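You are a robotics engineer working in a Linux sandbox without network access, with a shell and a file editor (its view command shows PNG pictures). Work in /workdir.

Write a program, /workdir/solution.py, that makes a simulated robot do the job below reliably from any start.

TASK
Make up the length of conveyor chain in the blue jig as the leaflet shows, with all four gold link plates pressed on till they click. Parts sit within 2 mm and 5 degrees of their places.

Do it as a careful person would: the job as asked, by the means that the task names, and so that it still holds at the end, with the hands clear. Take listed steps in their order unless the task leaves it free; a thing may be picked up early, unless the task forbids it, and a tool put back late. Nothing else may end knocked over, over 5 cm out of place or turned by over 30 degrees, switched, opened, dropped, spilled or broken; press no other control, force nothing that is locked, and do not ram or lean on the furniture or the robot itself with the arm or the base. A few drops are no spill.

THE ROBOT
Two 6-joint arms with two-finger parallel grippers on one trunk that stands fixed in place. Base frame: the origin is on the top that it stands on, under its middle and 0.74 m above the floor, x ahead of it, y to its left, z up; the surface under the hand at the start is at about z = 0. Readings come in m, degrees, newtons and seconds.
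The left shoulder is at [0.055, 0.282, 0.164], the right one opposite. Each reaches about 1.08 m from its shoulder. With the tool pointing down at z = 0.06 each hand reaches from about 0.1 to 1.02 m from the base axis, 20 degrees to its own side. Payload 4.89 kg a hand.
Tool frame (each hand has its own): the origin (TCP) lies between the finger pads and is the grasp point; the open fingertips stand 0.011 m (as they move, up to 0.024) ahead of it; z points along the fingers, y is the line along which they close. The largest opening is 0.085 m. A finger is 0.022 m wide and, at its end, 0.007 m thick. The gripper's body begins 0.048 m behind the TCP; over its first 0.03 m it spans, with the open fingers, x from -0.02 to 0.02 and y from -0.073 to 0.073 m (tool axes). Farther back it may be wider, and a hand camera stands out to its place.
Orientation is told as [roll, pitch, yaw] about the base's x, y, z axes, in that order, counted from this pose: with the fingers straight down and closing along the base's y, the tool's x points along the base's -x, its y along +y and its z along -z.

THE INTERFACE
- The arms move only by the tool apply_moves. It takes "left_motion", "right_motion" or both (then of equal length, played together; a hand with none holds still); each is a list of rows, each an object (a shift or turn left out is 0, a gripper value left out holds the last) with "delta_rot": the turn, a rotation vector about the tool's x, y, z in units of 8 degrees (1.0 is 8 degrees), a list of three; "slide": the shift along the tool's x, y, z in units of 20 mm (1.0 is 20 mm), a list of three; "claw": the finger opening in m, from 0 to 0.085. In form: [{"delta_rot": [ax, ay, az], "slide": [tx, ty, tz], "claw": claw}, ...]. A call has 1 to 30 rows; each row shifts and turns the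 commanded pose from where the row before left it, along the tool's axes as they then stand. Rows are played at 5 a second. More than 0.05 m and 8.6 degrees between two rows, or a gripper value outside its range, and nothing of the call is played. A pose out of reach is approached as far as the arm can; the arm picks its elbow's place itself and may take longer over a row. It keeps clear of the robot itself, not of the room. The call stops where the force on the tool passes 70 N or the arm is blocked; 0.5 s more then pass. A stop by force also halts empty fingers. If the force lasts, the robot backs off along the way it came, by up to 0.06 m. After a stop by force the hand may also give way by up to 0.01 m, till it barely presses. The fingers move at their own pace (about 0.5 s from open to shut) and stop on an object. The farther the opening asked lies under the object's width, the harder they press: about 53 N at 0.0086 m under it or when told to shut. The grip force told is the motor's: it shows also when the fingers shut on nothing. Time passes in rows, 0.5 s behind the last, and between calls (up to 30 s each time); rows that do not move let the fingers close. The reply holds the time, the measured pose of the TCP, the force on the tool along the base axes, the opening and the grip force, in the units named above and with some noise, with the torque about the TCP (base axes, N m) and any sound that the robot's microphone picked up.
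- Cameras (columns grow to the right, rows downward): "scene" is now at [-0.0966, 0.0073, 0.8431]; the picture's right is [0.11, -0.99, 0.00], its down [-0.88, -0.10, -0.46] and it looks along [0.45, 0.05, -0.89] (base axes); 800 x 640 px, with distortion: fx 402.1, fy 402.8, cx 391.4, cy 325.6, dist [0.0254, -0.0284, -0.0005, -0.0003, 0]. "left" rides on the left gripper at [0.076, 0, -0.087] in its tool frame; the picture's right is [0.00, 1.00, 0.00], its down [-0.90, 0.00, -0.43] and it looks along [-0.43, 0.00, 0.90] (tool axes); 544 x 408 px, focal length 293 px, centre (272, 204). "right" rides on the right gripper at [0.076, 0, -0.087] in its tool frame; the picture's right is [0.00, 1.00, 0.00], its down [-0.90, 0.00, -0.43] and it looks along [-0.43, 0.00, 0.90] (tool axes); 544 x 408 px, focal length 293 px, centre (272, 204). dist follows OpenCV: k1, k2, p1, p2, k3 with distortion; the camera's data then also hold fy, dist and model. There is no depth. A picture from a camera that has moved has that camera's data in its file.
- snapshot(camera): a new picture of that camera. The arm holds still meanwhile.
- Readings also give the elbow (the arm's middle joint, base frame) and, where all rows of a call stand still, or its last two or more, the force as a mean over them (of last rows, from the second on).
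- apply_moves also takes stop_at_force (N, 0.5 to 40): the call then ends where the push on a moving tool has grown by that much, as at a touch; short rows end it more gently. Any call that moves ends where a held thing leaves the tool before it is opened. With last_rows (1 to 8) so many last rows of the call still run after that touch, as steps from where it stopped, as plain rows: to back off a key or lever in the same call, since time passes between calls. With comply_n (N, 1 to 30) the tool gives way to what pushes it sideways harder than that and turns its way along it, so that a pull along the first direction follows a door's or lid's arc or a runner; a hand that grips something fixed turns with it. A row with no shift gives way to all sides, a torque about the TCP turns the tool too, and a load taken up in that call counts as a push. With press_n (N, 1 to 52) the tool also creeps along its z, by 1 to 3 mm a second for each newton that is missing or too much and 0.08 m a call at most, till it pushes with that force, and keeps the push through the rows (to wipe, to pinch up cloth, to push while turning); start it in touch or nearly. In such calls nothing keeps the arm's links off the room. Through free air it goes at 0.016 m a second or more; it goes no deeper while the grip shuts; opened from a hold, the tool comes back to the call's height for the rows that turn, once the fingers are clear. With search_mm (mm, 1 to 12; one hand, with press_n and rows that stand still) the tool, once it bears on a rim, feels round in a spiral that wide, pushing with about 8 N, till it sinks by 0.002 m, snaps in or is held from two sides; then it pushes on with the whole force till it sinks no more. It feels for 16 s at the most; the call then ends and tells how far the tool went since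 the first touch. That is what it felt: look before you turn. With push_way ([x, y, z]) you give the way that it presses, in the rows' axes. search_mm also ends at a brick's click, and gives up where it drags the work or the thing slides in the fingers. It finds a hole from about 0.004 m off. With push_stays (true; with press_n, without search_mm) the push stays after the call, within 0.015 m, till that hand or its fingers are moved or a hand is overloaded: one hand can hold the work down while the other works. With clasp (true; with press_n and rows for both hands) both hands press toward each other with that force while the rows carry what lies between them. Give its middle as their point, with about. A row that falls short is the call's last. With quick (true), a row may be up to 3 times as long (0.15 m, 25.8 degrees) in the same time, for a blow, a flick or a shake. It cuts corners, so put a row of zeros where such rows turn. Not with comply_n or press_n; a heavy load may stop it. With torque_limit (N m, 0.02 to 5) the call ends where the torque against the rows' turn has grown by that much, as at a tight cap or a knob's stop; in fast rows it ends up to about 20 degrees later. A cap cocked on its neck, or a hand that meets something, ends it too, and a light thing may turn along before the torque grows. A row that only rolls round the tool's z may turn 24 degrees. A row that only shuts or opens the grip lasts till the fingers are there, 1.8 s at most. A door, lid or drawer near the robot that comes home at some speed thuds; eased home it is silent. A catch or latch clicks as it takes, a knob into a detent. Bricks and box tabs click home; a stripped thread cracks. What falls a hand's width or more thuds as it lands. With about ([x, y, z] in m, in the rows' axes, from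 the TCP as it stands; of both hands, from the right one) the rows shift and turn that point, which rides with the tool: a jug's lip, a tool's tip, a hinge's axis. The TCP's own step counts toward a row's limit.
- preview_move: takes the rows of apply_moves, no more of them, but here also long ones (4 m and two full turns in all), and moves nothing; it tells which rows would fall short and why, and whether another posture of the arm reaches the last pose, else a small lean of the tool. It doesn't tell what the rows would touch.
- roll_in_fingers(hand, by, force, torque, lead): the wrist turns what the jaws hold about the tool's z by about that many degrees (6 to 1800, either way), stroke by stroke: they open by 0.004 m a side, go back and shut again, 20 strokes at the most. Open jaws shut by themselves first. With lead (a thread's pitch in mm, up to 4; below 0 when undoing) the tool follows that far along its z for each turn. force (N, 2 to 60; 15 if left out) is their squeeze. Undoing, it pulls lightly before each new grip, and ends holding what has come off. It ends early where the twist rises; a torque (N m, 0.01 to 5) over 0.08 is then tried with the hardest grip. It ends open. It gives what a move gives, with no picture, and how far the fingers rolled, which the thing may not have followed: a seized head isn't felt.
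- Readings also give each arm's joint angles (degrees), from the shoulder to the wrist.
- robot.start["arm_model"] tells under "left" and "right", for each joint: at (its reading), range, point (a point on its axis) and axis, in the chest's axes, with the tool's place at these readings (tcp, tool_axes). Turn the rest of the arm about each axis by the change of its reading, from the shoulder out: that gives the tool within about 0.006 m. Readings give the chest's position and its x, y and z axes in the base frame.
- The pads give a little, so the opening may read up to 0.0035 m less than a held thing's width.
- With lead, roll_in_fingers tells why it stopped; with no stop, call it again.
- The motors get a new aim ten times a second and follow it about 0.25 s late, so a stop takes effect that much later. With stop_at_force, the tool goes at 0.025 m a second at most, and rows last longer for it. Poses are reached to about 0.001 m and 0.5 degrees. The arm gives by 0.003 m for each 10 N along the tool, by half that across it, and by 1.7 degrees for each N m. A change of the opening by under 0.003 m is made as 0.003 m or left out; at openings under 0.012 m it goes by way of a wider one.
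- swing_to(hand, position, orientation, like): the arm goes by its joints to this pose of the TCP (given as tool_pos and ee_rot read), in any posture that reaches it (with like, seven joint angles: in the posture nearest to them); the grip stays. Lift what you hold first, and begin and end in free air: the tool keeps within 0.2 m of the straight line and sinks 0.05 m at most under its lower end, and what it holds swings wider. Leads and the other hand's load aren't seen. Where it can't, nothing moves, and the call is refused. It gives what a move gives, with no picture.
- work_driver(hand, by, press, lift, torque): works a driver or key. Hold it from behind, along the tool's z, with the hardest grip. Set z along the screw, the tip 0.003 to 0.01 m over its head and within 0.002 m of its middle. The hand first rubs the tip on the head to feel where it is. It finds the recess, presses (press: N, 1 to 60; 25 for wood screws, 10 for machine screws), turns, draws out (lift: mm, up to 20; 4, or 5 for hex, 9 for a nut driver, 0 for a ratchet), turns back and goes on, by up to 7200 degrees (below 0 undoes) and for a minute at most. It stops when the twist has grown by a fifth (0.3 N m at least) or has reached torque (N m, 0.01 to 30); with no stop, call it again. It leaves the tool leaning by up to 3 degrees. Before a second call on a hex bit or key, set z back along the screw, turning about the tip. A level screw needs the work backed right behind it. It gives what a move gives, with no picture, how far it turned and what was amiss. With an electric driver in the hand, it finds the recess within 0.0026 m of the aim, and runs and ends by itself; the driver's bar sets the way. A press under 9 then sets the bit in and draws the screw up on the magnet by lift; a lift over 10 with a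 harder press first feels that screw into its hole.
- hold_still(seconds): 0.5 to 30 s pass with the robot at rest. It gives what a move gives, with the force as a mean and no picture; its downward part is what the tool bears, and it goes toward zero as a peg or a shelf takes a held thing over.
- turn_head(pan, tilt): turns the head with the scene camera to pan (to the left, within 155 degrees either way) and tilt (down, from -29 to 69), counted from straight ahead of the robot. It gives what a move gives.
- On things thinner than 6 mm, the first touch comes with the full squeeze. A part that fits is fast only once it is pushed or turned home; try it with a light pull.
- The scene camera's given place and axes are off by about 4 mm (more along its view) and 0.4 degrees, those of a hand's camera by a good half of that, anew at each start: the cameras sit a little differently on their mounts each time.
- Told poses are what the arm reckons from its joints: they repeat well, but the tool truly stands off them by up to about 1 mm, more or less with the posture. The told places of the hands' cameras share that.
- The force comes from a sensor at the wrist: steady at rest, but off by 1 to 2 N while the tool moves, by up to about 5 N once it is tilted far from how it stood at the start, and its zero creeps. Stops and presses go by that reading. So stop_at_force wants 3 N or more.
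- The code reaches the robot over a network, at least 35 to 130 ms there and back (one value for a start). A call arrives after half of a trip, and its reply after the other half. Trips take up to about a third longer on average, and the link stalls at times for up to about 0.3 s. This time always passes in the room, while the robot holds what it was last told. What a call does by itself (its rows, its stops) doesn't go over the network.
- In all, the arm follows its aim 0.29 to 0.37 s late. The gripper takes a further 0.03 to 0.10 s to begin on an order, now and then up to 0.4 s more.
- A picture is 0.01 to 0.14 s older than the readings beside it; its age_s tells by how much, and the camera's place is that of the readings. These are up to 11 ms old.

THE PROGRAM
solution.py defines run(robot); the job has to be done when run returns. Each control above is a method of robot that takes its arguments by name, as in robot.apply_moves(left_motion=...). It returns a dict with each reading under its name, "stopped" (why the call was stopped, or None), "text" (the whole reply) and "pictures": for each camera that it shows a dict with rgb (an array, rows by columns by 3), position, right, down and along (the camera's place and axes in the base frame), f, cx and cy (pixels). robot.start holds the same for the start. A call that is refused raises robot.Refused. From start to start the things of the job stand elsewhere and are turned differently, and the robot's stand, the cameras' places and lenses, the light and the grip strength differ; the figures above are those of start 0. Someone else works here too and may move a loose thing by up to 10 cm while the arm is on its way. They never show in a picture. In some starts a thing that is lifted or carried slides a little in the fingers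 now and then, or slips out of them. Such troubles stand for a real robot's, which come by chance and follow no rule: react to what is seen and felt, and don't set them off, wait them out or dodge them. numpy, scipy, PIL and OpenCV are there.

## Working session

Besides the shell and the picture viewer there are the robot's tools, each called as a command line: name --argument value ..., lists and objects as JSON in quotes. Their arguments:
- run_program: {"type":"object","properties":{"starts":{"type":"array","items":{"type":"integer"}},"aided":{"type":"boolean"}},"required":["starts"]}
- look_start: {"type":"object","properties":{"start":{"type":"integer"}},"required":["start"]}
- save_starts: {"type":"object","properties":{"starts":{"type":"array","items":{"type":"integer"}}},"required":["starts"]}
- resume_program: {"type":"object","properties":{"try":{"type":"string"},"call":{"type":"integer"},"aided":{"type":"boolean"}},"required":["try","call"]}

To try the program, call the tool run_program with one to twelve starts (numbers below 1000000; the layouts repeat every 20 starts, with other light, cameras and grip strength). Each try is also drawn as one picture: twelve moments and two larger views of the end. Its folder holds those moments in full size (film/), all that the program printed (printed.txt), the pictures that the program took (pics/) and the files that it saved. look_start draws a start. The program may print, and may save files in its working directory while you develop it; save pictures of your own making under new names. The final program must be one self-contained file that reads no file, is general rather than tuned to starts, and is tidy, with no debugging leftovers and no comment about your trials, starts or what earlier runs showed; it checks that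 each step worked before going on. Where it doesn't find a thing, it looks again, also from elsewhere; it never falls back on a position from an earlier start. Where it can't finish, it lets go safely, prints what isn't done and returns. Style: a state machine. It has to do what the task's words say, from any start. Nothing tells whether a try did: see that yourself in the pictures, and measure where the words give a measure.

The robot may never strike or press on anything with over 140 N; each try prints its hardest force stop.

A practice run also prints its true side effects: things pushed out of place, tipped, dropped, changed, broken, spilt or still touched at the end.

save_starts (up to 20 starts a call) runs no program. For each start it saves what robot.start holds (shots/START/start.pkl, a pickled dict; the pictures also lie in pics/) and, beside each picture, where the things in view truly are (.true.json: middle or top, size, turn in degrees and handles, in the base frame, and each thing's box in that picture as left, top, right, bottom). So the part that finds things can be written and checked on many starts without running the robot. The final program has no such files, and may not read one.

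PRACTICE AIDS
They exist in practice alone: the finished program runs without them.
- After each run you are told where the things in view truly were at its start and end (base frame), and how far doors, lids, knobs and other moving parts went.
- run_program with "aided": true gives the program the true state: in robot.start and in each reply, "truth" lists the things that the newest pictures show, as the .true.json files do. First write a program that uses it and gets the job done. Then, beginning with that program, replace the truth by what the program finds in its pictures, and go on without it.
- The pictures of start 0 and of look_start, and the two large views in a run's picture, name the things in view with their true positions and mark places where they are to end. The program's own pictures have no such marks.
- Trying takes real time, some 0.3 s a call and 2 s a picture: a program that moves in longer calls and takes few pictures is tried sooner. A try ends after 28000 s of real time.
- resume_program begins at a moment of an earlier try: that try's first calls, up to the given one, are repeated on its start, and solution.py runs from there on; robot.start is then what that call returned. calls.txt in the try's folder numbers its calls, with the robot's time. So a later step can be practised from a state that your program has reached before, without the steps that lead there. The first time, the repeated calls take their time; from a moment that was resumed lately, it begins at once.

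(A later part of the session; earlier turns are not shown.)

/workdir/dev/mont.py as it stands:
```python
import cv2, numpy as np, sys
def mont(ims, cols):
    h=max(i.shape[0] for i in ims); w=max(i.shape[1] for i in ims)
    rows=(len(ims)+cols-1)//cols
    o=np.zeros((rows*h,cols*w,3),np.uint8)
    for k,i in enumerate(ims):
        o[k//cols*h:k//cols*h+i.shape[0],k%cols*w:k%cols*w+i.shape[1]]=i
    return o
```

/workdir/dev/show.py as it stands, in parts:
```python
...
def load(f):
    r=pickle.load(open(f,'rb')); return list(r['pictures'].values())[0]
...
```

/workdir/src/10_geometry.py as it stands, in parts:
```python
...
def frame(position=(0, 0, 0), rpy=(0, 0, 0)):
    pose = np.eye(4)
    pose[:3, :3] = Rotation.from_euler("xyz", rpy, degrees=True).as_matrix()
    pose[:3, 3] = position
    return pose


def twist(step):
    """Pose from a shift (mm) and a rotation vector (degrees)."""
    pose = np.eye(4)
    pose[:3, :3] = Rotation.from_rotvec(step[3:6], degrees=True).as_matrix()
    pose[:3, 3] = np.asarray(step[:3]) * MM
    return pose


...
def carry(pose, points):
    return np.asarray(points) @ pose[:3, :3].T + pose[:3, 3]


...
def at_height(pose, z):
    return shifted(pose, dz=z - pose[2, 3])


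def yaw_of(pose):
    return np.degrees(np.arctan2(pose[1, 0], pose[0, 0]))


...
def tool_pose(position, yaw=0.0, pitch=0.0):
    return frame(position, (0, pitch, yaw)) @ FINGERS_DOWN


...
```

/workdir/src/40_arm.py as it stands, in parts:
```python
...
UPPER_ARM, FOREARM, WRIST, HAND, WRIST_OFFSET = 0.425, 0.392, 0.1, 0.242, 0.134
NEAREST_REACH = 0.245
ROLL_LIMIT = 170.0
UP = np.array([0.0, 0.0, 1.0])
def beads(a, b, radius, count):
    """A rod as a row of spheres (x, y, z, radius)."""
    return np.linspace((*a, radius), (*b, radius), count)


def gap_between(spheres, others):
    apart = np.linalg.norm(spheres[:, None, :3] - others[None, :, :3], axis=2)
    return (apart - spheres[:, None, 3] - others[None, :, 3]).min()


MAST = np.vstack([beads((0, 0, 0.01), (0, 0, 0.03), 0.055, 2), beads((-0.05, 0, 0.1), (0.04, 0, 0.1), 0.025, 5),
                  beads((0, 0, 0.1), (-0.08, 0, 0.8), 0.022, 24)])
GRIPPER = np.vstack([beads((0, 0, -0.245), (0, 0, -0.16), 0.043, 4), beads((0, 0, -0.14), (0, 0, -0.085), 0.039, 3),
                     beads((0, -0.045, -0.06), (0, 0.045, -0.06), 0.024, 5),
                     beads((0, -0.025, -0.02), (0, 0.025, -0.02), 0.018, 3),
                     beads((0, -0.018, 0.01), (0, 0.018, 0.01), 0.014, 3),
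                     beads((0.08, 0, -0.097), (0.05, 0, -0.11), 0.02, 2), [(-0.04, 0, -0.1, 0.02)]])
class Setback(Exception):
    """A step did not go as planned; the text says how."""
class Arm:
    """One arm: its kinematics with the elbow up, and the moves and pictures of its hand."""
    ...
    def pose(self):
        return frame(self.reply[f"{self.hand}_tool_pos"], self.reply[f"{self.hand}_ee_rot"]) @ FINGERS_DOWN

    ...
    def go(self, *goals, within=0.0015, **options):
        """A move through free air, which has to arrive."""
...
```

```bash
cd /workdir; cat src/40_arm.py; cat dev/core.py; cat dev/show.py
```

```text
# ---------------------------------------------------------------------------------- arms

UPPER_ARM, FOREARM, WRIST, HAND, WRIST_OFFSET = 0.425, 0.392, 0.1, 0.242, 0.134
NEAREST_REACH = 0.245
ROLL_LIMIT = 170.0
UP = np.array([0.0, 0.0, 1.0])


def beads(a, b, radius, count):
    """A rod as a row of spheres (x, y, z, radius)."""
    return np.linspace((*a, radius), (*b, radius), count)


def gap_between(spheres, others):
    apart = np.linalg.norm(spheres[:, None, :3] - others[None, :, :3], axis=2)
    return (apart - spheres[:, None, 3] - others[None, :, 3]).min()


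MAST = np.vstack([beads((0, 0, 0.01), (0, 0, 0.03), 0.055, 2), beads((-0.05, 0, 0.1), (0.04, 0, 0.1), 0.025, 5),
                  beads((0, 0, 0.1), (-0.08, 0, 0.8), 0.022, 24)])
GRIPPER = np.vstack([beads((0, 0, -0.245), (0, 0, -0.16), 0.043, 4), beads((0, 0, -0.14), (0, 0, -0.085), 0.039, 3),
                     beads((0, -0.045, -0.06), (0, 0.045, -0.06), 0.024, 5),
                     beads((0, -0.025, -0.02), (0, 0.025, -0.02), 0.018, 3),
                     beads((0, -0.018, 0.01), (0, 0.018, 0.01), 0.014, 3),
                     beads((0.08, 0, -0.097), (0.05, 0, -0.11), 0.02, 2), [(-0.04, 0, -0.1, 0.02)]])


class Setback(Exception):
    """A step did not go as planned; the text says how."""


class Arm:
    """One arm: its kinematics with the elbow up, and the moves and pictures of its hand."""

    def __init__(self, robot, hand):
        self.robot, self.hand = robot, hand
        self.inward = -1 if hand == "left" else 1
        self.shoulder = np.add(robot.start["chest position"], robot.start["arm_model"][hand]["point"][0])
        self.reply = robot.start
        self.aim = self.pose
        self.told_mount = inverse(self.pose) @ View(robot.start["pictures"][hand]).told
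        self.mount_error = np.eye(4)
        self.jig = None

    # readings

    @property
    def pose(self):
        return frame(self.reply[f"{self.hand}_tool_pos"], self.reply[f"{self.hand}_ee_rot"]) @ FINGERS_DOWN

    @property
    def opening(self):
        return self.reply[f"{self.hand}_grip_width"]

    @property
    def squeeze(self):
        return self.reply[f"{self.hand}_gripper_force"]

    @property
    def force(self):
        return np.array(self.reply[f"{self.hand}_force"])

    def look(self, screens=()):
        """A picture from the hand's camera; `view.tool` is the tool's pose at that moment."""
        view = View(self.robot.snapshot(camera=self.hand)["pictures"][self.hand], self.mount_error, screens)
        view.tool = view.told @ inverse(self.told_mount)
        view.screens.append((finger_shape(self.opening), view.tool))
        return view

    # kinematics

    def heading(self, point):
        """The direction in which the arm points while its wrist is over this point."""
        dx, dy = point[:2] - self.shoulder[:2]
        offset = np.arcsin(min(1.0, WRIST_OFFSET / np.hypot(dx, dy)))
        return np.degrees(np.arctan2(dy, dx) - self.inward * offset) if dx > 0 else \
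            self.inward * ((np.degrees(self.inward * np.arctan2(dy, dx) - offset) + 200) % 360 - 200)

    def roll(self, pose):
        """The last joint's angle, signed so that it grows as the tool's yaw falls."""
        heading = np.radians(self.heading(carry(pose, (0, 0, -HAND))))
        level = unit(np.cross(pose[:3, 2], (-np.sin(heading), np.cos(heading), 0)))
        return np.degrees(np.arctan2(level @ pose[:3, 1], -level @ pose[:3, 0]))

    def body(self, pose):
        """The whole arm as spheres, the gripper's last, or None where the pose is out of reach."""
        wrist = carry(pose, (0, 0, -HAND))
        heading = np.radians(self.heading(wrist))
        ahead = np.array([np.cos(heading), np.sin(heading), 0])
        left = np.cross(UP, ahead)
        inner = self.inward * left
        knuckle = wrist - WRIST * unit(np.cross(pose[:3, 2], left))
        out, rise = (knuckle - self.shoulder) @ ahead, knuckle[2] - self.shoulder[2]
        span = np.hypot(out, rise)
        near = min(np.hypot(*(point - self.shoulder)[:2]) for point in (wrist, pose[:3, 3]))
        if near < NEAREST_REACH or not 0.125 < span < UPPER_ARM + FOREARM - 0.006:
            return None
        lift = np.arctan2(rise, out) + np.arccos((UPPER_ARM ** 2 + span ** 2 - FOREARM ** 2) / (2 * UPPER_ARM * span))
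        elbow = self.shoulder + UPPER_ARM * (np.cos(lift) * ahead + np.sin(lift) * UP)
        forearm_end = knuckle - 0.127 * inner
        return np.vstack([
            [(*self.shoulder[:2], 0.0, 0.095)], beads(self.shoulder - 0.1 * UP, self.shoulder + 0.02 * UP, 0.063, 4),
            beads(self.shoulder, self.shoulder + 0.155 * inner, 0.063, 5),
            beads(self.shoulder + 0.138 * inner, elbow + 0.138 * inner, 0.054, 12),
            beads(elbow + 0.155 * inner, elbow, 0.063, 5), beads(elbow, forearm_end, 0.045, 12),
            beads(forearm_end - 0.015 * inner, knuckle, 0.045, 5), beads(knuckle - 0.15 * (wrist - knuckle), wrist, 0.045, 4),
            np.c_[carry(pose, GRIPPER[:, :3]), GRIPPER[:, 3]]])

    def parked(self, pan):
        """A resting pose with the arm swung outward by `pan` degrees."""
        heading = -self.inward * pan
        spot = carry(frame((*self.shoulder[:2], 0), (0, 0, heading)), (0.48, self.inward * WRIST_OFFSET, 0.33))
        return tool_pose(spot, heading)

    def course(self, waypoints, start, goal, pace):
        """Poses along straight legs through the waypoints, with the last joint turning evenly."""
        def split(pose):
            lean = Rotation.align_vectors([pose[:3, 2]], [-UP])[0]
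            yaw = yaw_of(lean.as_matrix().T @ (pose @ FINGERS_DOWN)[:3, :3])
            return np.r_[lean.as_rotvec(degrees=True), (self.heading(pose[:3, 3]) - yaw + 180) % 360 - 180]

        corners = np.array([start[:3, 3], *waypoints, goal[:3, 3]])
        run = np.r_[0, np.cumsum(np.linalg.norm(np.diff(corners, axis=0), axis=1) + 1e-9)]
        first, last = split(start), split(goal)
        count = int(max(run[-1] / pace, np.linalg.norm(last - first) / 7)) + 1
        poses = []
        for share in np.linspace(0, 1, count + 1)[1:]:
            spot = np.array([np.interp(share * run[-1], run, corners[:, axis]) for axis in range(3)])
            *lean, roll = first + share * (last - first)
            poses.append(frame(spot) @ twist([0, 0, 0, *lean]) @ tool_pose((0, 0, 0), self.heading(spot) - roll))
        return poses

    # moves

    def play(self, rows, **options):
        self.reply = self.robot.apply_moves(**{f"{self.hand}_motion": rows}, **options)
        if self.reply["stopped"] or "press_n" in options:
            self.aim = self.pose
        return self.reply["stopped"]

    def rows_to(self, goal, pace):
        """Rows for a straight move from the aim to the goal, which becomes the new aim."""
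        step = untwist(inverse(self.aim) @ goal)
        count = int(max(np.linalg.norm(step[:3]) * MM / pace, np.linalg.norm(step[3:]) / 8.3)) + 1
        self.aim = goal
        return [{"slide": (twist(step * -i / count)[:3, :3] @ step[:3] / count / 20).tolist(),
                 "delta_rot": (step[3:] / count / 8).tolist()} for i in range(count)]

    def move(self, *goals, pace=0.045, claw=None, settle=1, **options):
        """Move straight from goal to goal. Returns why the move was stopped, or None."""
        rows = [row for goal in goals for row in self.rows_to(goal, pace)] + [{} for _ in range(settle)]
        if claw is not None:
            rows[0]["claw"] = claw
        for first in range(0, len(rows), 30):
            if self.play(rows[first:first + 30], **options):
                return self.reply["stopped"]
        return None

    def go(self, *goals, within=0.0015, **options):
        """A move through free air, which has to arrive."""
        stopped = self.move(*goals, **options)
        for _ in range(3):
            miss = untwist(inverse(self.pose) @ goals[-1])
            distance, angle = np.linalg.norm(miss[:3]) * MM, np.linalg.norm(miss[3:])
            if stopped or distance > 0.008:
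                self.aim = self.pose
                raise Setback(stopped or f"the {self.hand} arm fell short")
            if distance < within and angle < 0.35:
                break
            self.aim = self.pose
            stopped = self.move(goals[-1])

    def grip(self, opening):
        self.play([{"claw": float(opening)}, {}])

import glob,pickle,json,sys
sys.path.insert(0,'/workdir/dev')
exec(compile(''.join(open(f).read() for f in sorted(glob.glob('/workdir/src/*.py'))),'core_src','exec'))
from mont import mont
np.set_printoptions(precision=2,suppress=True,linewidth=170)
def pic(path):
    if path.endswith('pkl'): return list(pickle.load(open(path,'rb'))['pictures'].values())[0]
    d=json.load(open(path[:-4]+'.json')); d['rgb']=cv2.imread(path)[...,::-1].copy(); return d
NOM=np.eye(4); NOM[:3,:3]=np.array([[0,1,0],[-.9027,0,-.4303],[-.4303,0,.9027]]).T; NOM[:3,3]=[.076,0,-.087]
def hview(path,err=np.eye(4),opening=0.085):
    v=View(pic(path),err); v.screens=[(finger_shape(opening),v.pose@inverse(NOM))]; return v
def draw(v,items,sc=2,crop=None,gain=None):
    im=v.image[...,::-1]; im=np.clip(im*(gain or 130/np.percentile(im,70)),0,255).astype(np.uint8)
    im=cv2.resize(im,None,fx=sc,fy=sc,interpolation=cv2.INTER_CUBIC); allp=[]
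    for sh,pose in items:
        P,T=v.outline(sh,pose)
        if len(P)==0: continue
        px,n,o,s=v.edges_near(pose,P,T,1.5); allp.append(px)
        for u,a,b in zip(px,o,s): cv2.circle(im,tuple(np.round((u+.5)*sc-.5).astype(int)),1,(0,255,0) if abs(a)<.75 and b>1.2*v.faint else (0,0,255),-1)
    if crop and allp:
        c=np.vstack(allp); c=(c.min(0)+c.max(0))/2; c=np.clip(c,crop/2,v.size-crop/2); x,y=((c-crop/2)*sc).astype(int); im=im[y:y+crop*sc,x:x+crop*sc]
    return np.ascontiguousarray(im[::-1,::-1] if v.size[0]<600 else im)
import sys,pickle,cv2,numpy as np
sys.path.insert(0,'/workdir/dev')
from mont import mont
def load(f):
    r=pickle.load(open(f,'rb')); return list(r['pictures'].values())[0]
if __name__=='__main__':
    out,cols,sc=sys.argv[1],int(sys.argv[2]),float(sys.argv[3])
    ims=[]
    for f in sys.argv[4:]:
        im=load(f)['rgb'][...,::-1] if f.endswith('pkl') else cv2.imread(f)
        if im.shape[0]==408: im=im[::-1,::-1]
        im=cv2.resize(np.ascontiguousarray(im),None,fx=sc,fy=sc,interpolation=cv2.INTER_CUBIC)
        cv2.putText(im,f.split('/')[-1],(5,15),0,0.5,(0,255,255),1)
        ims.append(im)
    cv2.imwrite(out,mont(ims,cols))
```

View /workdir/start0/pics/000_scene.png

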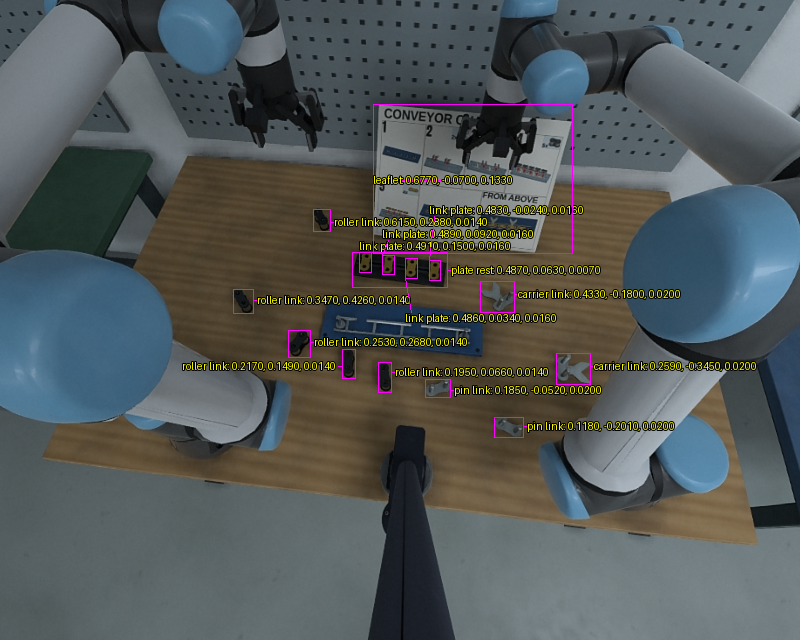

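```bash
cd /workdir; ls shots/0 shots/0/pics runs/004_start0 runs/004_start0/pics runs/003_start20 | head -150; cat shots/0/pics/000_scene.true.json | head -80; cat solution.py | head -120
```

```text
runs/003_start20:
calls.txt
car0.pkl
car1.pkl
car2.pkl
car3.pkl
car4.pkl
car5.pkl
car6.pkl
film
film.png
fin0.pkl
fin30.pkl
fin50.pkl
fin85.pkl
jig0.pkl
jig1.pkl
jig10.pkl
jig11.pkl
jig12.pkl
jig13.pkl
jig14.pkl
jig15.pkl
jig16.pkl
jig2.pkl
jig3.pkl
jig4.pkl
jig5.pkl
jig6.pkl
jig7.pkl
jig8.pkl
jig9.pkl
pics
pl0.pkl
pl1.pkl
pl2.pkl
pl3.pkl
pl4.pkl
printed.txt
rol0.pkl
rol1.pkl
rol2.pkl
rol3.pkl
rol4.pkl
rol5.pkl
rol6.pkl
solution.py

runs/004_start0:
calls.txt
film
film.png
hand0.pkl
hand1.pkl
park0.pkl
park1.pkl
pics
post0.pkl
post1.pkl
post2.pkl
post3.pkl
printed.txt
side0.pkl
side1.pkl
solution.py

runs/004_start0/pics:
000_left.json
000_left.png
000_right.json
000_right.png
000_scene.json
000_scene.png
014_right.json
014_right.png
017_right.json
017_right.png
019_right.json
019_right.png
024_right.json
024_right.png
029_right.json
029_right.png
032_right.json
032_right.png
040_scene.json
040_scene.png
044_scene.json
044_scene.png
045_right.json
045_right.png
046_left.json
046_left.png

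shots/0:
pics
start.pkl

shots/0/pics:
000_left.json
000_left.png
000_left.true.json
000_right.json
000_right.png
000_right.true.json
000_scene.json
000_scene.png
000_scene.true.json
{"time_s": 0.0, "things": [{"name": "roller link", "centre": [0.195, 0.066, 0.014], "size": [0.057, 0.024, 0.029], "yaw": 16.0, "tilt": 0, "foot_top_z": [0.0, 0.029], "box": [378, 362, 391, 392]}, {"name": "roller link", "centre": [0.217, 0.149, 0.014], "size": [0.057, 0.024, 0.029], "yaw": -173.0, "tilt": 0, "foot_top_z": [0.0, 0.029], "box": [342, 349, 355, 378]}, {"name": "roller link", "centre": [0.615, 0.288, 0.014], "size": [0.057, 0.024, 0.029], "yaw": 36.0, "tilt": 0, "foot_top_z": [0.0, 0.029], "box": [313, 209, 330, 231]}, {"name": "roller link", "centre": [0.253, 0.268, 0.014], "size": [0.057, 0.024, 0.029], "yaw": -24.0, "tilt": 0, "foot_top_z": [0.0, 0.029], "box": [288, 330, 310, 357]}, {"name": "roller link", "centre": [0.347, 0.426, 0.014], "size": [0.057, 0.024, 0.029], "yaw": 41.0, "tilt": 0, "foot_top_z": [0.0, 0.029], "box": [233, 289, 253, 313]}, {"name": "carrier link", "centre": [0.433, -0.18, 0.02], "size": [0.057, 0.07, 0.04], "yaw": -48.0, "tilt": 0, "foot_top_z": [0.0, 0.04], "box": [480, 281, 514, 312]}, {"name": "pin link", "centre": [0.118, -0.201, 0.02], "size": [0.057, 0.025, 0.04], "yaw": 69.0, "tilt": 0, "foot_top_z": [0.0, 0.04], "box": [494, 417, 523, 437]}, {"name": "carrier link", "centre": [0.259, -0.345, 0.02], "size": [0.057, 0.07, 0.04], "yaw": 175.0, "tilt": 0, "foot_top_z": [0.0, 0.04], "box": [556, 353, 590, 384]}, {"name": "pin link", "centre": [0.185, -0.052, 0.02], "size": [0.057, 0.025, 0.04], "yaw": -65.0, "tilt": 0, "foot_top_z": [0.0, 0.04], "box": [425, 379, 450, 397]}, {"name": "link plate", "centre": [0.491, 0.15, 0.016], "size": [0.057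, 0.024, 0.004], "yaw": -3.0, "tilt": 0, "foot_top_z": [0.014, 0.018], "box": [359, 252, 371, 272]}, {"name": "link plate", "centre": [0.489, 0.092, 0.016], "size": [0.057, 0.024, 0.004], "yaw": -3.0, "tilt": 0, "foot_top_z": [0.014, 0.018], "box": [382, 255, 394, 274]}, {"name": "link plate", "centre": [0.486, 0.034, 0.016], "size": [0.057, 0.024, 0.004], "yaw": -3.0, "tilt": 0, "foot_top_z": [0.014, 0.018], "box": [405, 258, 417, 278]}, {"name": "link plate", "centre": [0.483, -0.024, 0.016], "size": [0.057, 0.024, 0.004], "yaw": -3.0, "tilt": 0, "foot_top_z": [0.014, 0.018], "box": [429, 260, 440, 280]}, {"name": "leaflet", "centre": [0.677, -0.07, 0.133], "size": [0.42, 0.193, 0.265], "yaw": -92.0, "tilt": 0, "foot_top_z": [0.0, 0.265], "box": [373, 104, 572, 253]}, {"name": "plate rest", "centre": [0.487, 0.063, 0.007], "size": [0.23, 0.072, 0.014], "yaw": -93.0, "tilt": 0, "foot_top_z": [0.0, 0.014], "box": [352, 252, 447, 287]}]}import numpy as np, cv2, pickle
from scipy.spatial.transform import Rotation as Rot
R0=np.diag([-1.,1.,-1.])
def rot_of(rpy): return Rot.from_euler('xyz',rpy,degrees=True).as_matrix()@R0
class Bot:
    def __init__(s,robot):
        s.r=robot; s.last=robot.start; s.n=0
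    def pose(s,h): return np.array(s.last[h+'_tool_pos']),rot_of(s.last[h+'_ee_rot'])
    def rows(s,h,p,R,step=0.045,turn=8.0,claw=None):
        p0,Ra=s.pose(h)
        rv=Rot.from_matrix(Ra.T@R).as_rotvec()
        n=int(max(1,np.ceil(np.linalg.norm(p-p0)/step),np.ceil(np.degrees(np.linalg.norm(rv))/turn)))
        out=[];Rc=Ra
        for i in range(n):
            row={'slide':list(Rc.T@(p-p0)/n/0.02),'delta_rot':list(np.degrees(rv)/n/8)}
            if claw is not None: row['claw']=claw
            out.append(row); Rc=Rc@Rot.from_rotvec(rv/n).as_matrix()
        return out
    def go(s,h,p,rpy,step=0.045,claw=None,**kw):
        R=rot_of(rpy) if np.ndim(rpy)==1 else rpy
        rows=s.rows(h,np.array(p,float),R,step=step,claw=claw)
        for i in range(0,len(rows),30):
            s.last=s.r.apply_moves(**{h+'_motion':rows[i:i+30]},**kw)
        s.tell(h,p)
        return s.last
    def tell(s,h,p=None):
        l=s.last
        print('t',l['time'],h,'want',None if p is None else np.round(p,4),'at',l[h+'_tool_pos'],l[h+'_ee_rot'],'F',l[h+'_force'],'w',l[h+'_grip_width'],l[h+'_gripper_force'],'stop',l['stopped'],list(l['pictures']), l[h+'_joint angles'])
    def snap(s,c,name):
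        r=s.r.snapshot(camera=c)
        pickle.dump(r,open(f'{name}.pkl','wb'))
        return r
def run(robot):
    b=Bot(robot)
    def pv(h,p,rpy):
        p0,Ra=b.pose(h); R=rot_of(rpy)
        rv=Rot.from_matrix(Ra.T@R).as_rotvec()
        r=robot.preview_move(**{h+'_motion':[{'slide':list(Ra.T@(np.array(p)-p0)/0.02),'delta_rot':list(np.degrees(rv)/8)}]})
        print('PV',h,p,rpy,{k:v for k,v in r.items() if k!='pictures'})
    b.go('left',[0.40,0.55,0.3],[0,0,0])
    b.go('right',[0.45,-0.1,0.2],[0,0,0])
    for p in ([0.1,-0.04,0.03],[0.06,0.0,0.03],[0.057,0.2,0.03],[0.155,0.29,0.03],[0.23,0.408,0.03],[0.2,-0.25,0.03],[0.2,-0.3,0.03],[0.2,-0.35,0.03]):
        pv('right',p,[0,0,0])
    b.go('right',[0.3,-0.1,0.15],[0,0,90]);b.go('right',[0.3,-0.05,0.15],[0,0,180]); b.snap('right','post0')
    b.go('right',[0.25,-0.05,0.15],[0,-50,180]); b.snap('right','post1')
    b.go('right',[0.25,-0.05,0.25],[0,-75,180]); b.snap('right','post2')
    b.go('right',[0.3,-0.1,0.2],[0,0,180]); b.go('right',[0.3,-0.15,0.2],[0,0,120])
    b.go('right',[0.2,-0.15,0.2],[0,-55,140]); b.snap('right','post3')
    b.go('right',[0.35,-0.15,0.2],[0,0,90])
    b.go('left',[0.42,0.2,0.1],[0,0,0])
    b.go('right',[0.4,-0.05,0.15],[0,-60,90]); b.snap('right','hand0')
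    b.go('left',[0.42,0.2,0.1],[0,0,-90]); b.snap('right','hand1')
    b.go('right',[0.4,-0.15,0.2],[0,0,90]);b.go('right',[0.4,-0.3,0.25],[0,0,0])
    b.go('left',[0.40,0.45,0.25],[0,0,0])
    b.go('right',[0.4,-0.55,0.25],[0,0,-40]); b.go('left',[0.4,0.55,0.25],[0,0,40]); b.snap('scene','park0')
    b.go('right',[0.2,-0.75,0.25],[0,0,-80]); b.go('left',[0.2,0.75,0.25],[0,0,80]); b.snap('scene','park1')
    b.snap('right','side0'); b.snap('left','side1')
```

```bash
cd /workdir; python dev/show.py dev/a.png 2 1.0 runs/004_start0/park1.pkl runs/004_start0/park0.pkl; python dev/show.py dev/b.png 3 1.1 runs/003_start20/jig{0,2,4,8,12,16}.pkl; python - <<'E'
import pickle
r=pickle.load(open('/workdir/shots/0/start.pkl','rb'))
print({k:(v if k not in('pictures','text','arm_model') else '...') for k,v in r.items()})
print(r['arm_model'])
print(r['text'])
E
```

```text
{'stopped': None, 'text': '...', 'time': 0.0, 'left_tool_pos': [0.4914, 0.2703, 0.3543], 'left_ee_rot': [0.0, 0.1, 0.0], 'left_force': [0.0, 0.0, 0.0], 'left_moment': [0.0, 0.0, 0.0], 'left_grip_width': 0.085, 'left_gripper_force': 0.1, 'left_joint angles': [2.1, -7.4, 0.0, 95.8, 88.3, 90.0, 2.1], 'left_elbow': [0.005, 0.4149, 0.585], 'right_tool_pos': [0.5949, -0.1085, 0.2563], 'right_ee_rot': [0.0, 0.0, 0.0], 'right_force': [0.0, 0.0, 0.0], 'right_moment': [0.0, 0.0, 0.0], 'right_grip_width': 0.085, 'right_gripper_force': 0.0, 'right_joint angles': [17.7, 16.3, 0.0, 84.5, 100.8, 90.0, 17.7], 'right_elbow': [0.171, -0.3767, 0.5719], 'chest position': [-0.0, 0.0, 0.1639], 'chest axes': [[1.0, 0.0, 0.0], [0.0, 1.0, 0.0], [0.0, 0.0, 1.0]], 'head pan, tilt': [6.6, 62.9], 'pictures': '...', 'arm_model': '...'}
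{'left': {'at': [2.08, -7.42, 0.0, 95.81, 88.32, 90.04, 2.06], 'range': [[-170.0, 170.0], [-95.0, 112.0], [0.0, 0.0], [2.0, 164.0], [-66.0, 273.0], [-170.0, 170.0], [-175.0, 175.0]], 'point': [[0.06, 0.42, 0.0], [0.055, 0.2821, 0.0], [0.055, 0.2821, 0.0], [0.0049, 0.415, 0.4215], [0.3965, 0.4008, 0.4325], [0.3919, 0.2739, 0.4325], [0.4917, 0.2703, 0.3324]], 'axis': [[0.0, 0.0, -1.0], [0.0362, 0.9993, 0.0], [0.0, 0.0, 0.0], [0.0362, 0.9993, 0.0], [-0.0362, -0.9993, 0.0], [0.9993, -0.0362, -0.0012], [0.0012, -0.0008, 1.0]], 'slides': [False, False, False, False, False, False, False], 'tcp': [0.4915, 0.2704, 0.1903], 'tool_axes': [[-1.0, 0.0002, 0.0012], [0.0002, 1.0, 0.0008], [-0.0012, 0.0008, -1.0]]}, 'right': {'at': [17.73, 16.29, 0.0, 84.5, 100.79, 90.0, 17.71], 'range': [[-170.0, 170.0], [-95.0, 112.0], [0.0, 0.0], [2.0, 164.0], [-66.0, 273.0], [-170.0, 170.0], [-175.0, 175.0]], 'point': [[0.06, -0.42, 0.0], [0.018, -0.2886, 0.0], [0.018, -0.2886, 0.0], [0.1714, -0.377, 0.408], [0.5382, -0.2598, 0.3346], [0.4995, -0.1388, 0.3346], [0.5948, -0.1084, 0.2346]], 'axis': [[0.0, 0.0, 1.0], [-0.3045, 0.9525, 0.0], [0.0, 0.0, 0.0], [-0.3045, 0.9525, 0.0], [0.3045, -0.9525, 0.0], [-0.9525, -0.3045, 0.0], [0.0, 0.0, -1.0]], 'slides': [False, False, False, False, False, False, False], 'tcp': [0.5948, -0.1084, 0.0926], 'tool_axes': [[-1.0, -0.0003, 0.0], [-0.0003, 1.0, 0.0], [0.0, 0.0, -1.0]]}}
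time: 0.0
left_tool_pos: [0.4914, 0.2703, 0.3543]
left_ee_rot: [0.0, 0.1, 0.0]
left_force: [0.0, 0.0, 0.0]
left_moment: [0.0, 0.0, 0.0]
left_grip_width: 0.085
left_gripper_force: 0.1
left_joint angles: [2.1, -7.4, 0.0, 95.8, 88.3, 90.0, 2.1]
left_elbow: [0.005, 0.4149, 0.585]
right_tool_pos: [0.5949, -0.1085, 0.2563]
right_ee_rot: [0.0, 0.0, 0.0]
right_force: [0.0, 0.0, 0.0]
right_moment: [0.0, 0.0, 0.0]
right_grip_width: 0.085
right_gripper_force: 0.0
right_joint angles: [17.7, 16.3, 0.0, 84.5, 100.8, 90.0, 17.7]
right_elbow: [0.171, -0.3767, 0.5719]
chest position: [-0.0, 0.0, 0.1639]
chest axes: [[1.0, 0.0, 0.0], [0.0, 1.0, 0.0], [0.0, 0.0, 1.0]]
head pan, tilt: [6.6, 62.9]
```

View /workdir/dev/a.png

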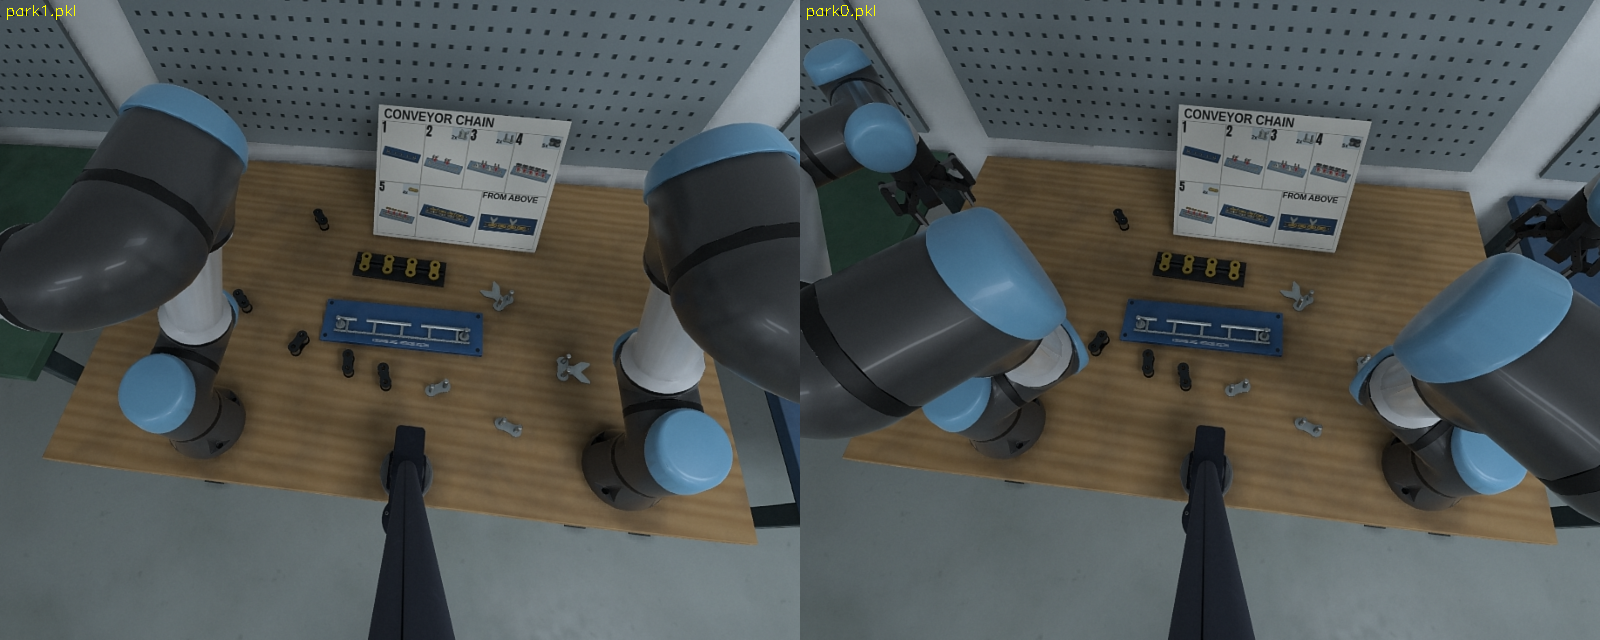

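View /workdir/dev/b.png

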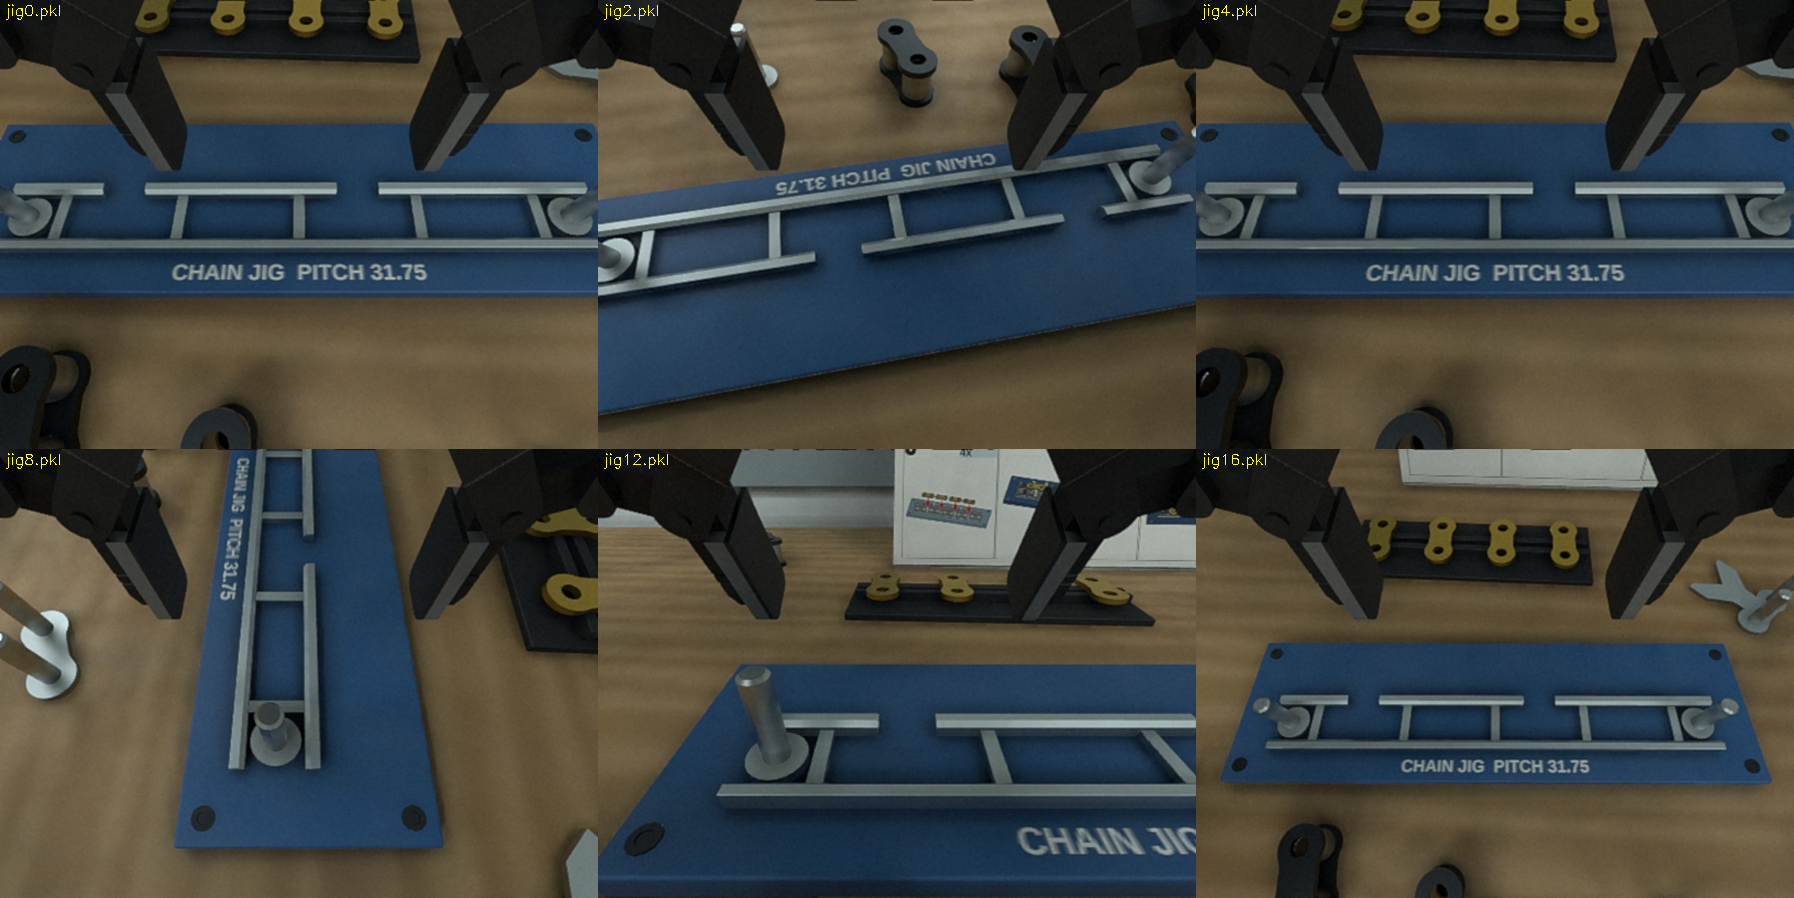

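```bash
cd /workdir; python - <<'E'
import re
s=open('src/40_arm.py').read()
a=s.index('MAST = '); b=s.index('GRIPPER = ')
s=s[:a]+'''MAST = np.vstack([beads((0, 0, 0.01), (0, 0, 0.03), 0.055, 2), beads((-0.05, 0, 0.1), (0.04, 0, 0.1), 0.027, 5),
                  beads((0, 0, 0.1), (-0.18, 0, 0.7), 0.028, 20)])
'''+s[b:]
a=s.index('    def course('); b=s.index('    # moves')
s=s[:a]+'''    def polar(self, pose):
        """A pose as heading, distance from the shoulder, height, last joint angle and lean."""
        spot = pose[:3, 3]
        lean = Rotation.align_vectors([pose[:3, 2]], [-UP])[0]
        yaw = yaw_of(lean.as_matrix().T @ (pose @ FINGERS_DOWN)[:3, :3])
        heading = self.heading(spot)
        wrist_roll = self.roll(pose)
        roll = wrist_roll + (heading - yaw - wrist_roll + 180) % 360 - 180
        out = np.sqrt(max(np.sum((spot - self.shoulder)[:2] ** 2) - WRIST_OFFSET ** 2, 0))
        return np.r_[heading, out, spot[2], roll, lean.as_rotvec(degrees=True)]

    def from_polar(self, heading, out, z, roll, *lean):
        spot = carry(frame((*self.shoulder[:2], 0), (0, 0, heading)), (out, self.inward * WRIST_OFFSET, z))
        return frame(spot) @ twist([0, 0, 0, *lean]) @ tool_pose((0, 0, 0), heading - roll)

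    def parked(self, pan):
        """A resting pose with the arm swung outward by `pan` degrees."""
        return self.from_polar(-self.inward * pan, 0.45, 0.33, 0, 0, 0, 0)

    def course(self, start, goal, corners):
        """Poses, one row apart, on arcs about the shoulder through the corners (heading, distance,
        height); the last joint and the lean change evenly on the way."""
        first, last = self.polar(start), self.polar(goal)
        corners = np.array([first[:3], *corners, last[:3]])
        legs = np.diff(corners, axis=0)
        legs[:, 0] = np.radians(legs[:, 0]) * (np.maximum(corners[1:, 1], corners[:-1, 1]) + 0.03)
        run = np.r_[0, np.cumsum(np.linalg.norm(legs, axis=1) + 1e-9)]
        turn = abs(last[3] - first[3] - last[0] + first[0]) + np.linalg.norm(last[4:] - first[4:])
        count = int(max(run[-1] / 0.042, turn / 7.5)) + 1
        return [self.from_polar(*(np.interp(share * run[-1], run, axis) for axis in corners.T),
                                *(first + share * (last - first))[3:])
                for share in np.arange(1, count) / count] + [goal]

'''+s[b:]
a=s.index('    def parked('); b=s.index('    def polar(')
s=s[:a]+s[b:]
s=s.replace('''        return np.degrees(np.arctan2(dy, dx) - self.inward * offset) if dx > 0 else \\
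            self.inward * ((np.degrees(self.inward * np.arctan2(dy, dx) - offset) + 200) % 360 - 200)
''','''        return self.inward * ((np.degrees(self.inward * np.arctan2(dy, dx) - offset) + 200) % 360 - 200)
''')
open('src/40_arm.py','w').write(s)
E
cat > src/45_cell.py <<'E'


class Cell:
    """Both arms and what stands round them; plans and makes the moves through free air."""
    PARKING = (150, 110, 165, 70)

    def __init__(self, robot):
        self.arms = [Arm(robot, "right"), Arm(robot, "left")]
        self.solids = []

    def other(self, arm):
        return self.arms[1 - self.arms.index(arm)]

    def clearance(self, arm, pose, other_body):
        """The least gap between the arm at this pose and anything else; below zero won't do."""
        body = arm.body(pose)
        if body is None or abs(arm.roll(pose)) > ROLL_LIMIT:
            return -1.0
        gaps = [gap_between(body, MAST), gap_between(body, other_body),
                gap_between(body[-len(GRIPPER):], body[:SHOULDER_BEADS])]
        gaps += [((body[:, :3] @ planes[:, :3].T - planes[:, 3]).max(1) - body[:, 3]).min() for planes in self.solids]
        return min(gaps)

    def room_for(self, arm, poses):
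        """The clearance at these poses and the parking pan of the other arm that gives it."""
        other, best = self.other(arm), (-1.0, None)
        for pan in sorted(self.PARKING, key=lambda pan: pan != other.pan):
            other_body = other.body(other.parked(pan))
            gap = min(min(self.clearance(arm, pose, other_body) for pose in poses), AMPLE)
            if gap > best[0] + 0.002:
                best = gap, pan
            if gap == AMPLE:
                break
        return best

    def route(self, arm, goal):
        """The shortest course to the goal that keeps clear, or else the one that keeps clearest."""
        other = self.other(arm)
        other_body = other.body(other.aim, check=False)
        (heading0, out0, z0), (heading1, out1, z1) = arm.polar(arm.aim)[:3], arm.polar(goal)[:3]
        levels = sorted({max(z, min(z0, z1)) for z in (0, 0.2, 0.33)} | {max(z0, z1)})
        plans = [[]] + [[(heading0, out0, max(z, z0)), (heading1, out1, max(z, z1))] for z in levels]
        for z in levels:
            for out in (0.28, 0.36, 0.46):
                plans.append([((heading0 + heading1) / 2, out, z)])
                plans.append([(heading0, out, max(z, z0)), (heading1, out, max(z, z1))])
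            plans += [[(heading0, out1, z)], [(heading1, out0, z)]]
            plans += [[tuple(arm.polar(tool_pose((0.3, y, z)))[:3])] for y in (-0.15, 0.0, 0.15)]
        ends = min(max(self.clearance(arm, arm.aim, other_body), 0), self.clearance(arm, goal, other_body))
        wanted, best = min(AMPLE, 0.8 * ends), (-np.inf, None)
        for poses in sorted((arm.course(arm.aim, goal, plan) for plan in plans), key=len):
            gap = min(self.clearance(arm, pose, other_body) for pose in poses)
            if gap >= wanted:
                return poses
            best = max(best, (gap, poses), key=lambda item: item[0])
        if best[0] < -0.01:
            raise Setback(f"there is no free way for the {arm.hand} arm")
        return best[1]

    def park(self, arm, pan=PARKING[0]):
        if arm.pan != pan:
            arm.go(*self.route(arm, arm.parked(pan)), within=0.008)
            arm.pan = pan

    def travel(self, arm, goal, then=(), **options):
        """Bring the hand to the goal, with the other arm parked so as to leave room for `then` too."""
        gap, pan = self.room_for(arm, [goal, *then])
        if gap < 0:
            raise Setback(f"the {arm.hand} arm has no room there")
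        other = self.other(arm)
        if other.pan != pan and arm.pan is None and other.pan is not None:
            self.park(arm)
        self.park(other, pan)
        arm.pan = None
        arm.go(*self.route(arm, goal), **options)
E
python - <<'E'
s=open('/workdir/src/40_arm.py').read()
s=s.replace('ROLL_LIMIT = 170.0\n','ROLL_LIMIT = 170.0\nAMPLE = 0.03\nSHOULDER_BEADS = 22\n')
s=s.replace('        self.jig = None\n','        self.jig = None\n        self.pan = None\n')
s=s.replace('def body(self, pose):','def body(self, pose, check=True):')
s=s.replace('''        if near < NEAREST_REACH or not 0.125 < span < UPPER_ARM + FOREARM - 0.006:
            return None
        lift = np.arctan2(rise, out) + np.arccos((UPPER_ARM ** 2 + span ** 2 - FOREARM ** 2) / (2 * UPPER_ARM * span))
''','''        if check and (near < NEAREST_REACH or not 0.125 < span < UPPER_ARM + FOREARM - 0.006):
            return None
        bend = (UPPER_ARM ** 2 + span ** 2 - FOREARM ** 2) / (2 * UPPER_ARM * span)
        lift = np.arctan2(rise, out) + np.arccos(min(bend, 1.0))
''')
open('/workdir/src/40_arm.py','w').write(s)
E
cat > dev/t3.py <<'E'
from core import *
import time
class Fake:
    def __init__(s,n): s.start=pickle.load(open(f'/workdir/shots/{n}/start.pkl','rb'))
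for n in range(20):
    c=Cell(Fake(n)); t=time.time(); out=[]
    for a in c.arms:
        assert np.allclose(a.from_polar(*a.polar(a.aim)),a.aim,atol=1e-6)
        p=c.route(a,a.parked(150)); ob=c.other(a).body(c.other(a).aim)
        out+=[a.aim[:3,3],len(p),round(min(c.clearance(a,q,ob) for q in p),3)]
        a.aim=p[-1]
    print(n,*out,round(time.time()-t,2))
E
python dev/t3.py
```

```text
0 [ 0.59 -0.11  0.26] 34 0.106 [0.49 0.27 0.35] 28 0.11 0.33
1 [ 0.56 -0.02  0.27] 36 0.106 [0.59 0.47 0.3 ] 27 0.106 0.33
2 [ 0.54 -0.17  0.35] 31 0.11 [0.53 0.2  0.27] 30 0.107 0.32
3 [ 0.52 -0.22  0.28] 30 0.106 [0.56 0.23 0.28] 30 0.106 0.32
4 [ 0.65 -0.28  0.27] 31 0.107 [0.49 0.63 0.29] 22 0.259 0.29
5 [ 0.65 -0.25  0.31] 32 0.106 [0.63 0.38 0.28] 29 0.106 0.31
6 [ 0.55 -0.12  0.34] 33 0.108 [0.6  0.45 0.34] 27 0.109 0.22
7 [ 0.56 -0.05  0.31] 35 0.107 [0.53 0.47 0.34] 25 0.108 0.22
8 [ 0.55 -0.26  0.26] 30 0.107 [0.67 0.35 0.26] 31 0.106 0.24
9 [ 0.52 -0.22  0.34] 30 0.108 [0.52 0.22 0.36] 30 0.11 0.22
10 [ 0.53 -0.18  0.27] 31 0.106 [0.69 0.37 0.27] 31 0.106 0.24
11 [ 0.58 -0.35  0.3 ] 28 0.107 [0.55 0.11 0.26] 33 0.107 0.28
12 [ 0.65 -0.35  0.31] 30 0.107 [0.6  0.15 0.26] 33 0.106 0.24
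13 [ 0.52 -0.21  0.36] 30 0.11 [0.58 0.26 0.33] 30 0.107 0.21
14 [ 0.54 -0.16  0.32] 32 0.107 [0.54 0.31 0.31] 28 0.107 0.37
15 [ 0.53 -0.19  0.32] 31 0.107 [0.6  0.35 0.36] 29 0.111 0.36
16 [ 0.52 -0.21  0.36] 30 0.11 [0.56 0.26 0.34] 30 0.108 0.34
17 [ 0.52 -0.22  0.3 ] 30 0.106 [0.51 0.23 0.27] 30 0.106 0.35
18 [ 0.56 -0.33  0.32] 28 0.107 [0.53 0.17 0.26] 31 0.107 0.37
19 [ 0.67 -0.36  0.29] 31 0.106 [0.54 0.16 0.26] 32 0.106 0.37
```

```bash
cd /workdir; cat > dev/build.sh <<'E'
#!/bin/bash
# usage: build.sh [extra files...]
cd /workdir; cat $(ls src/*.py | sort) "$@" > solution.py; python -m py_compile solution.py && wc -l solution.py
E
chmod +x dev/build.sh
cat > dev/m_survey.py <<'E'


def run(robot):
    cell = Cell(robot)
    for arm in cell.arms:
        arm.go(at_height(arm.aim, max(arm.aim[2, 3], 0.34)), within=0.008)
    for arm in cell.arms:
        cell.park(arm)
    robot.turn_head(pan=0, tilt=66)
    robot.snapshot(camera="scene")
    for arm in cell.arms:
        robot.snapshot(camera=arm.hand)
E
dev/build.sh dev/m_survey.py
```

```text
666 solution.py
```

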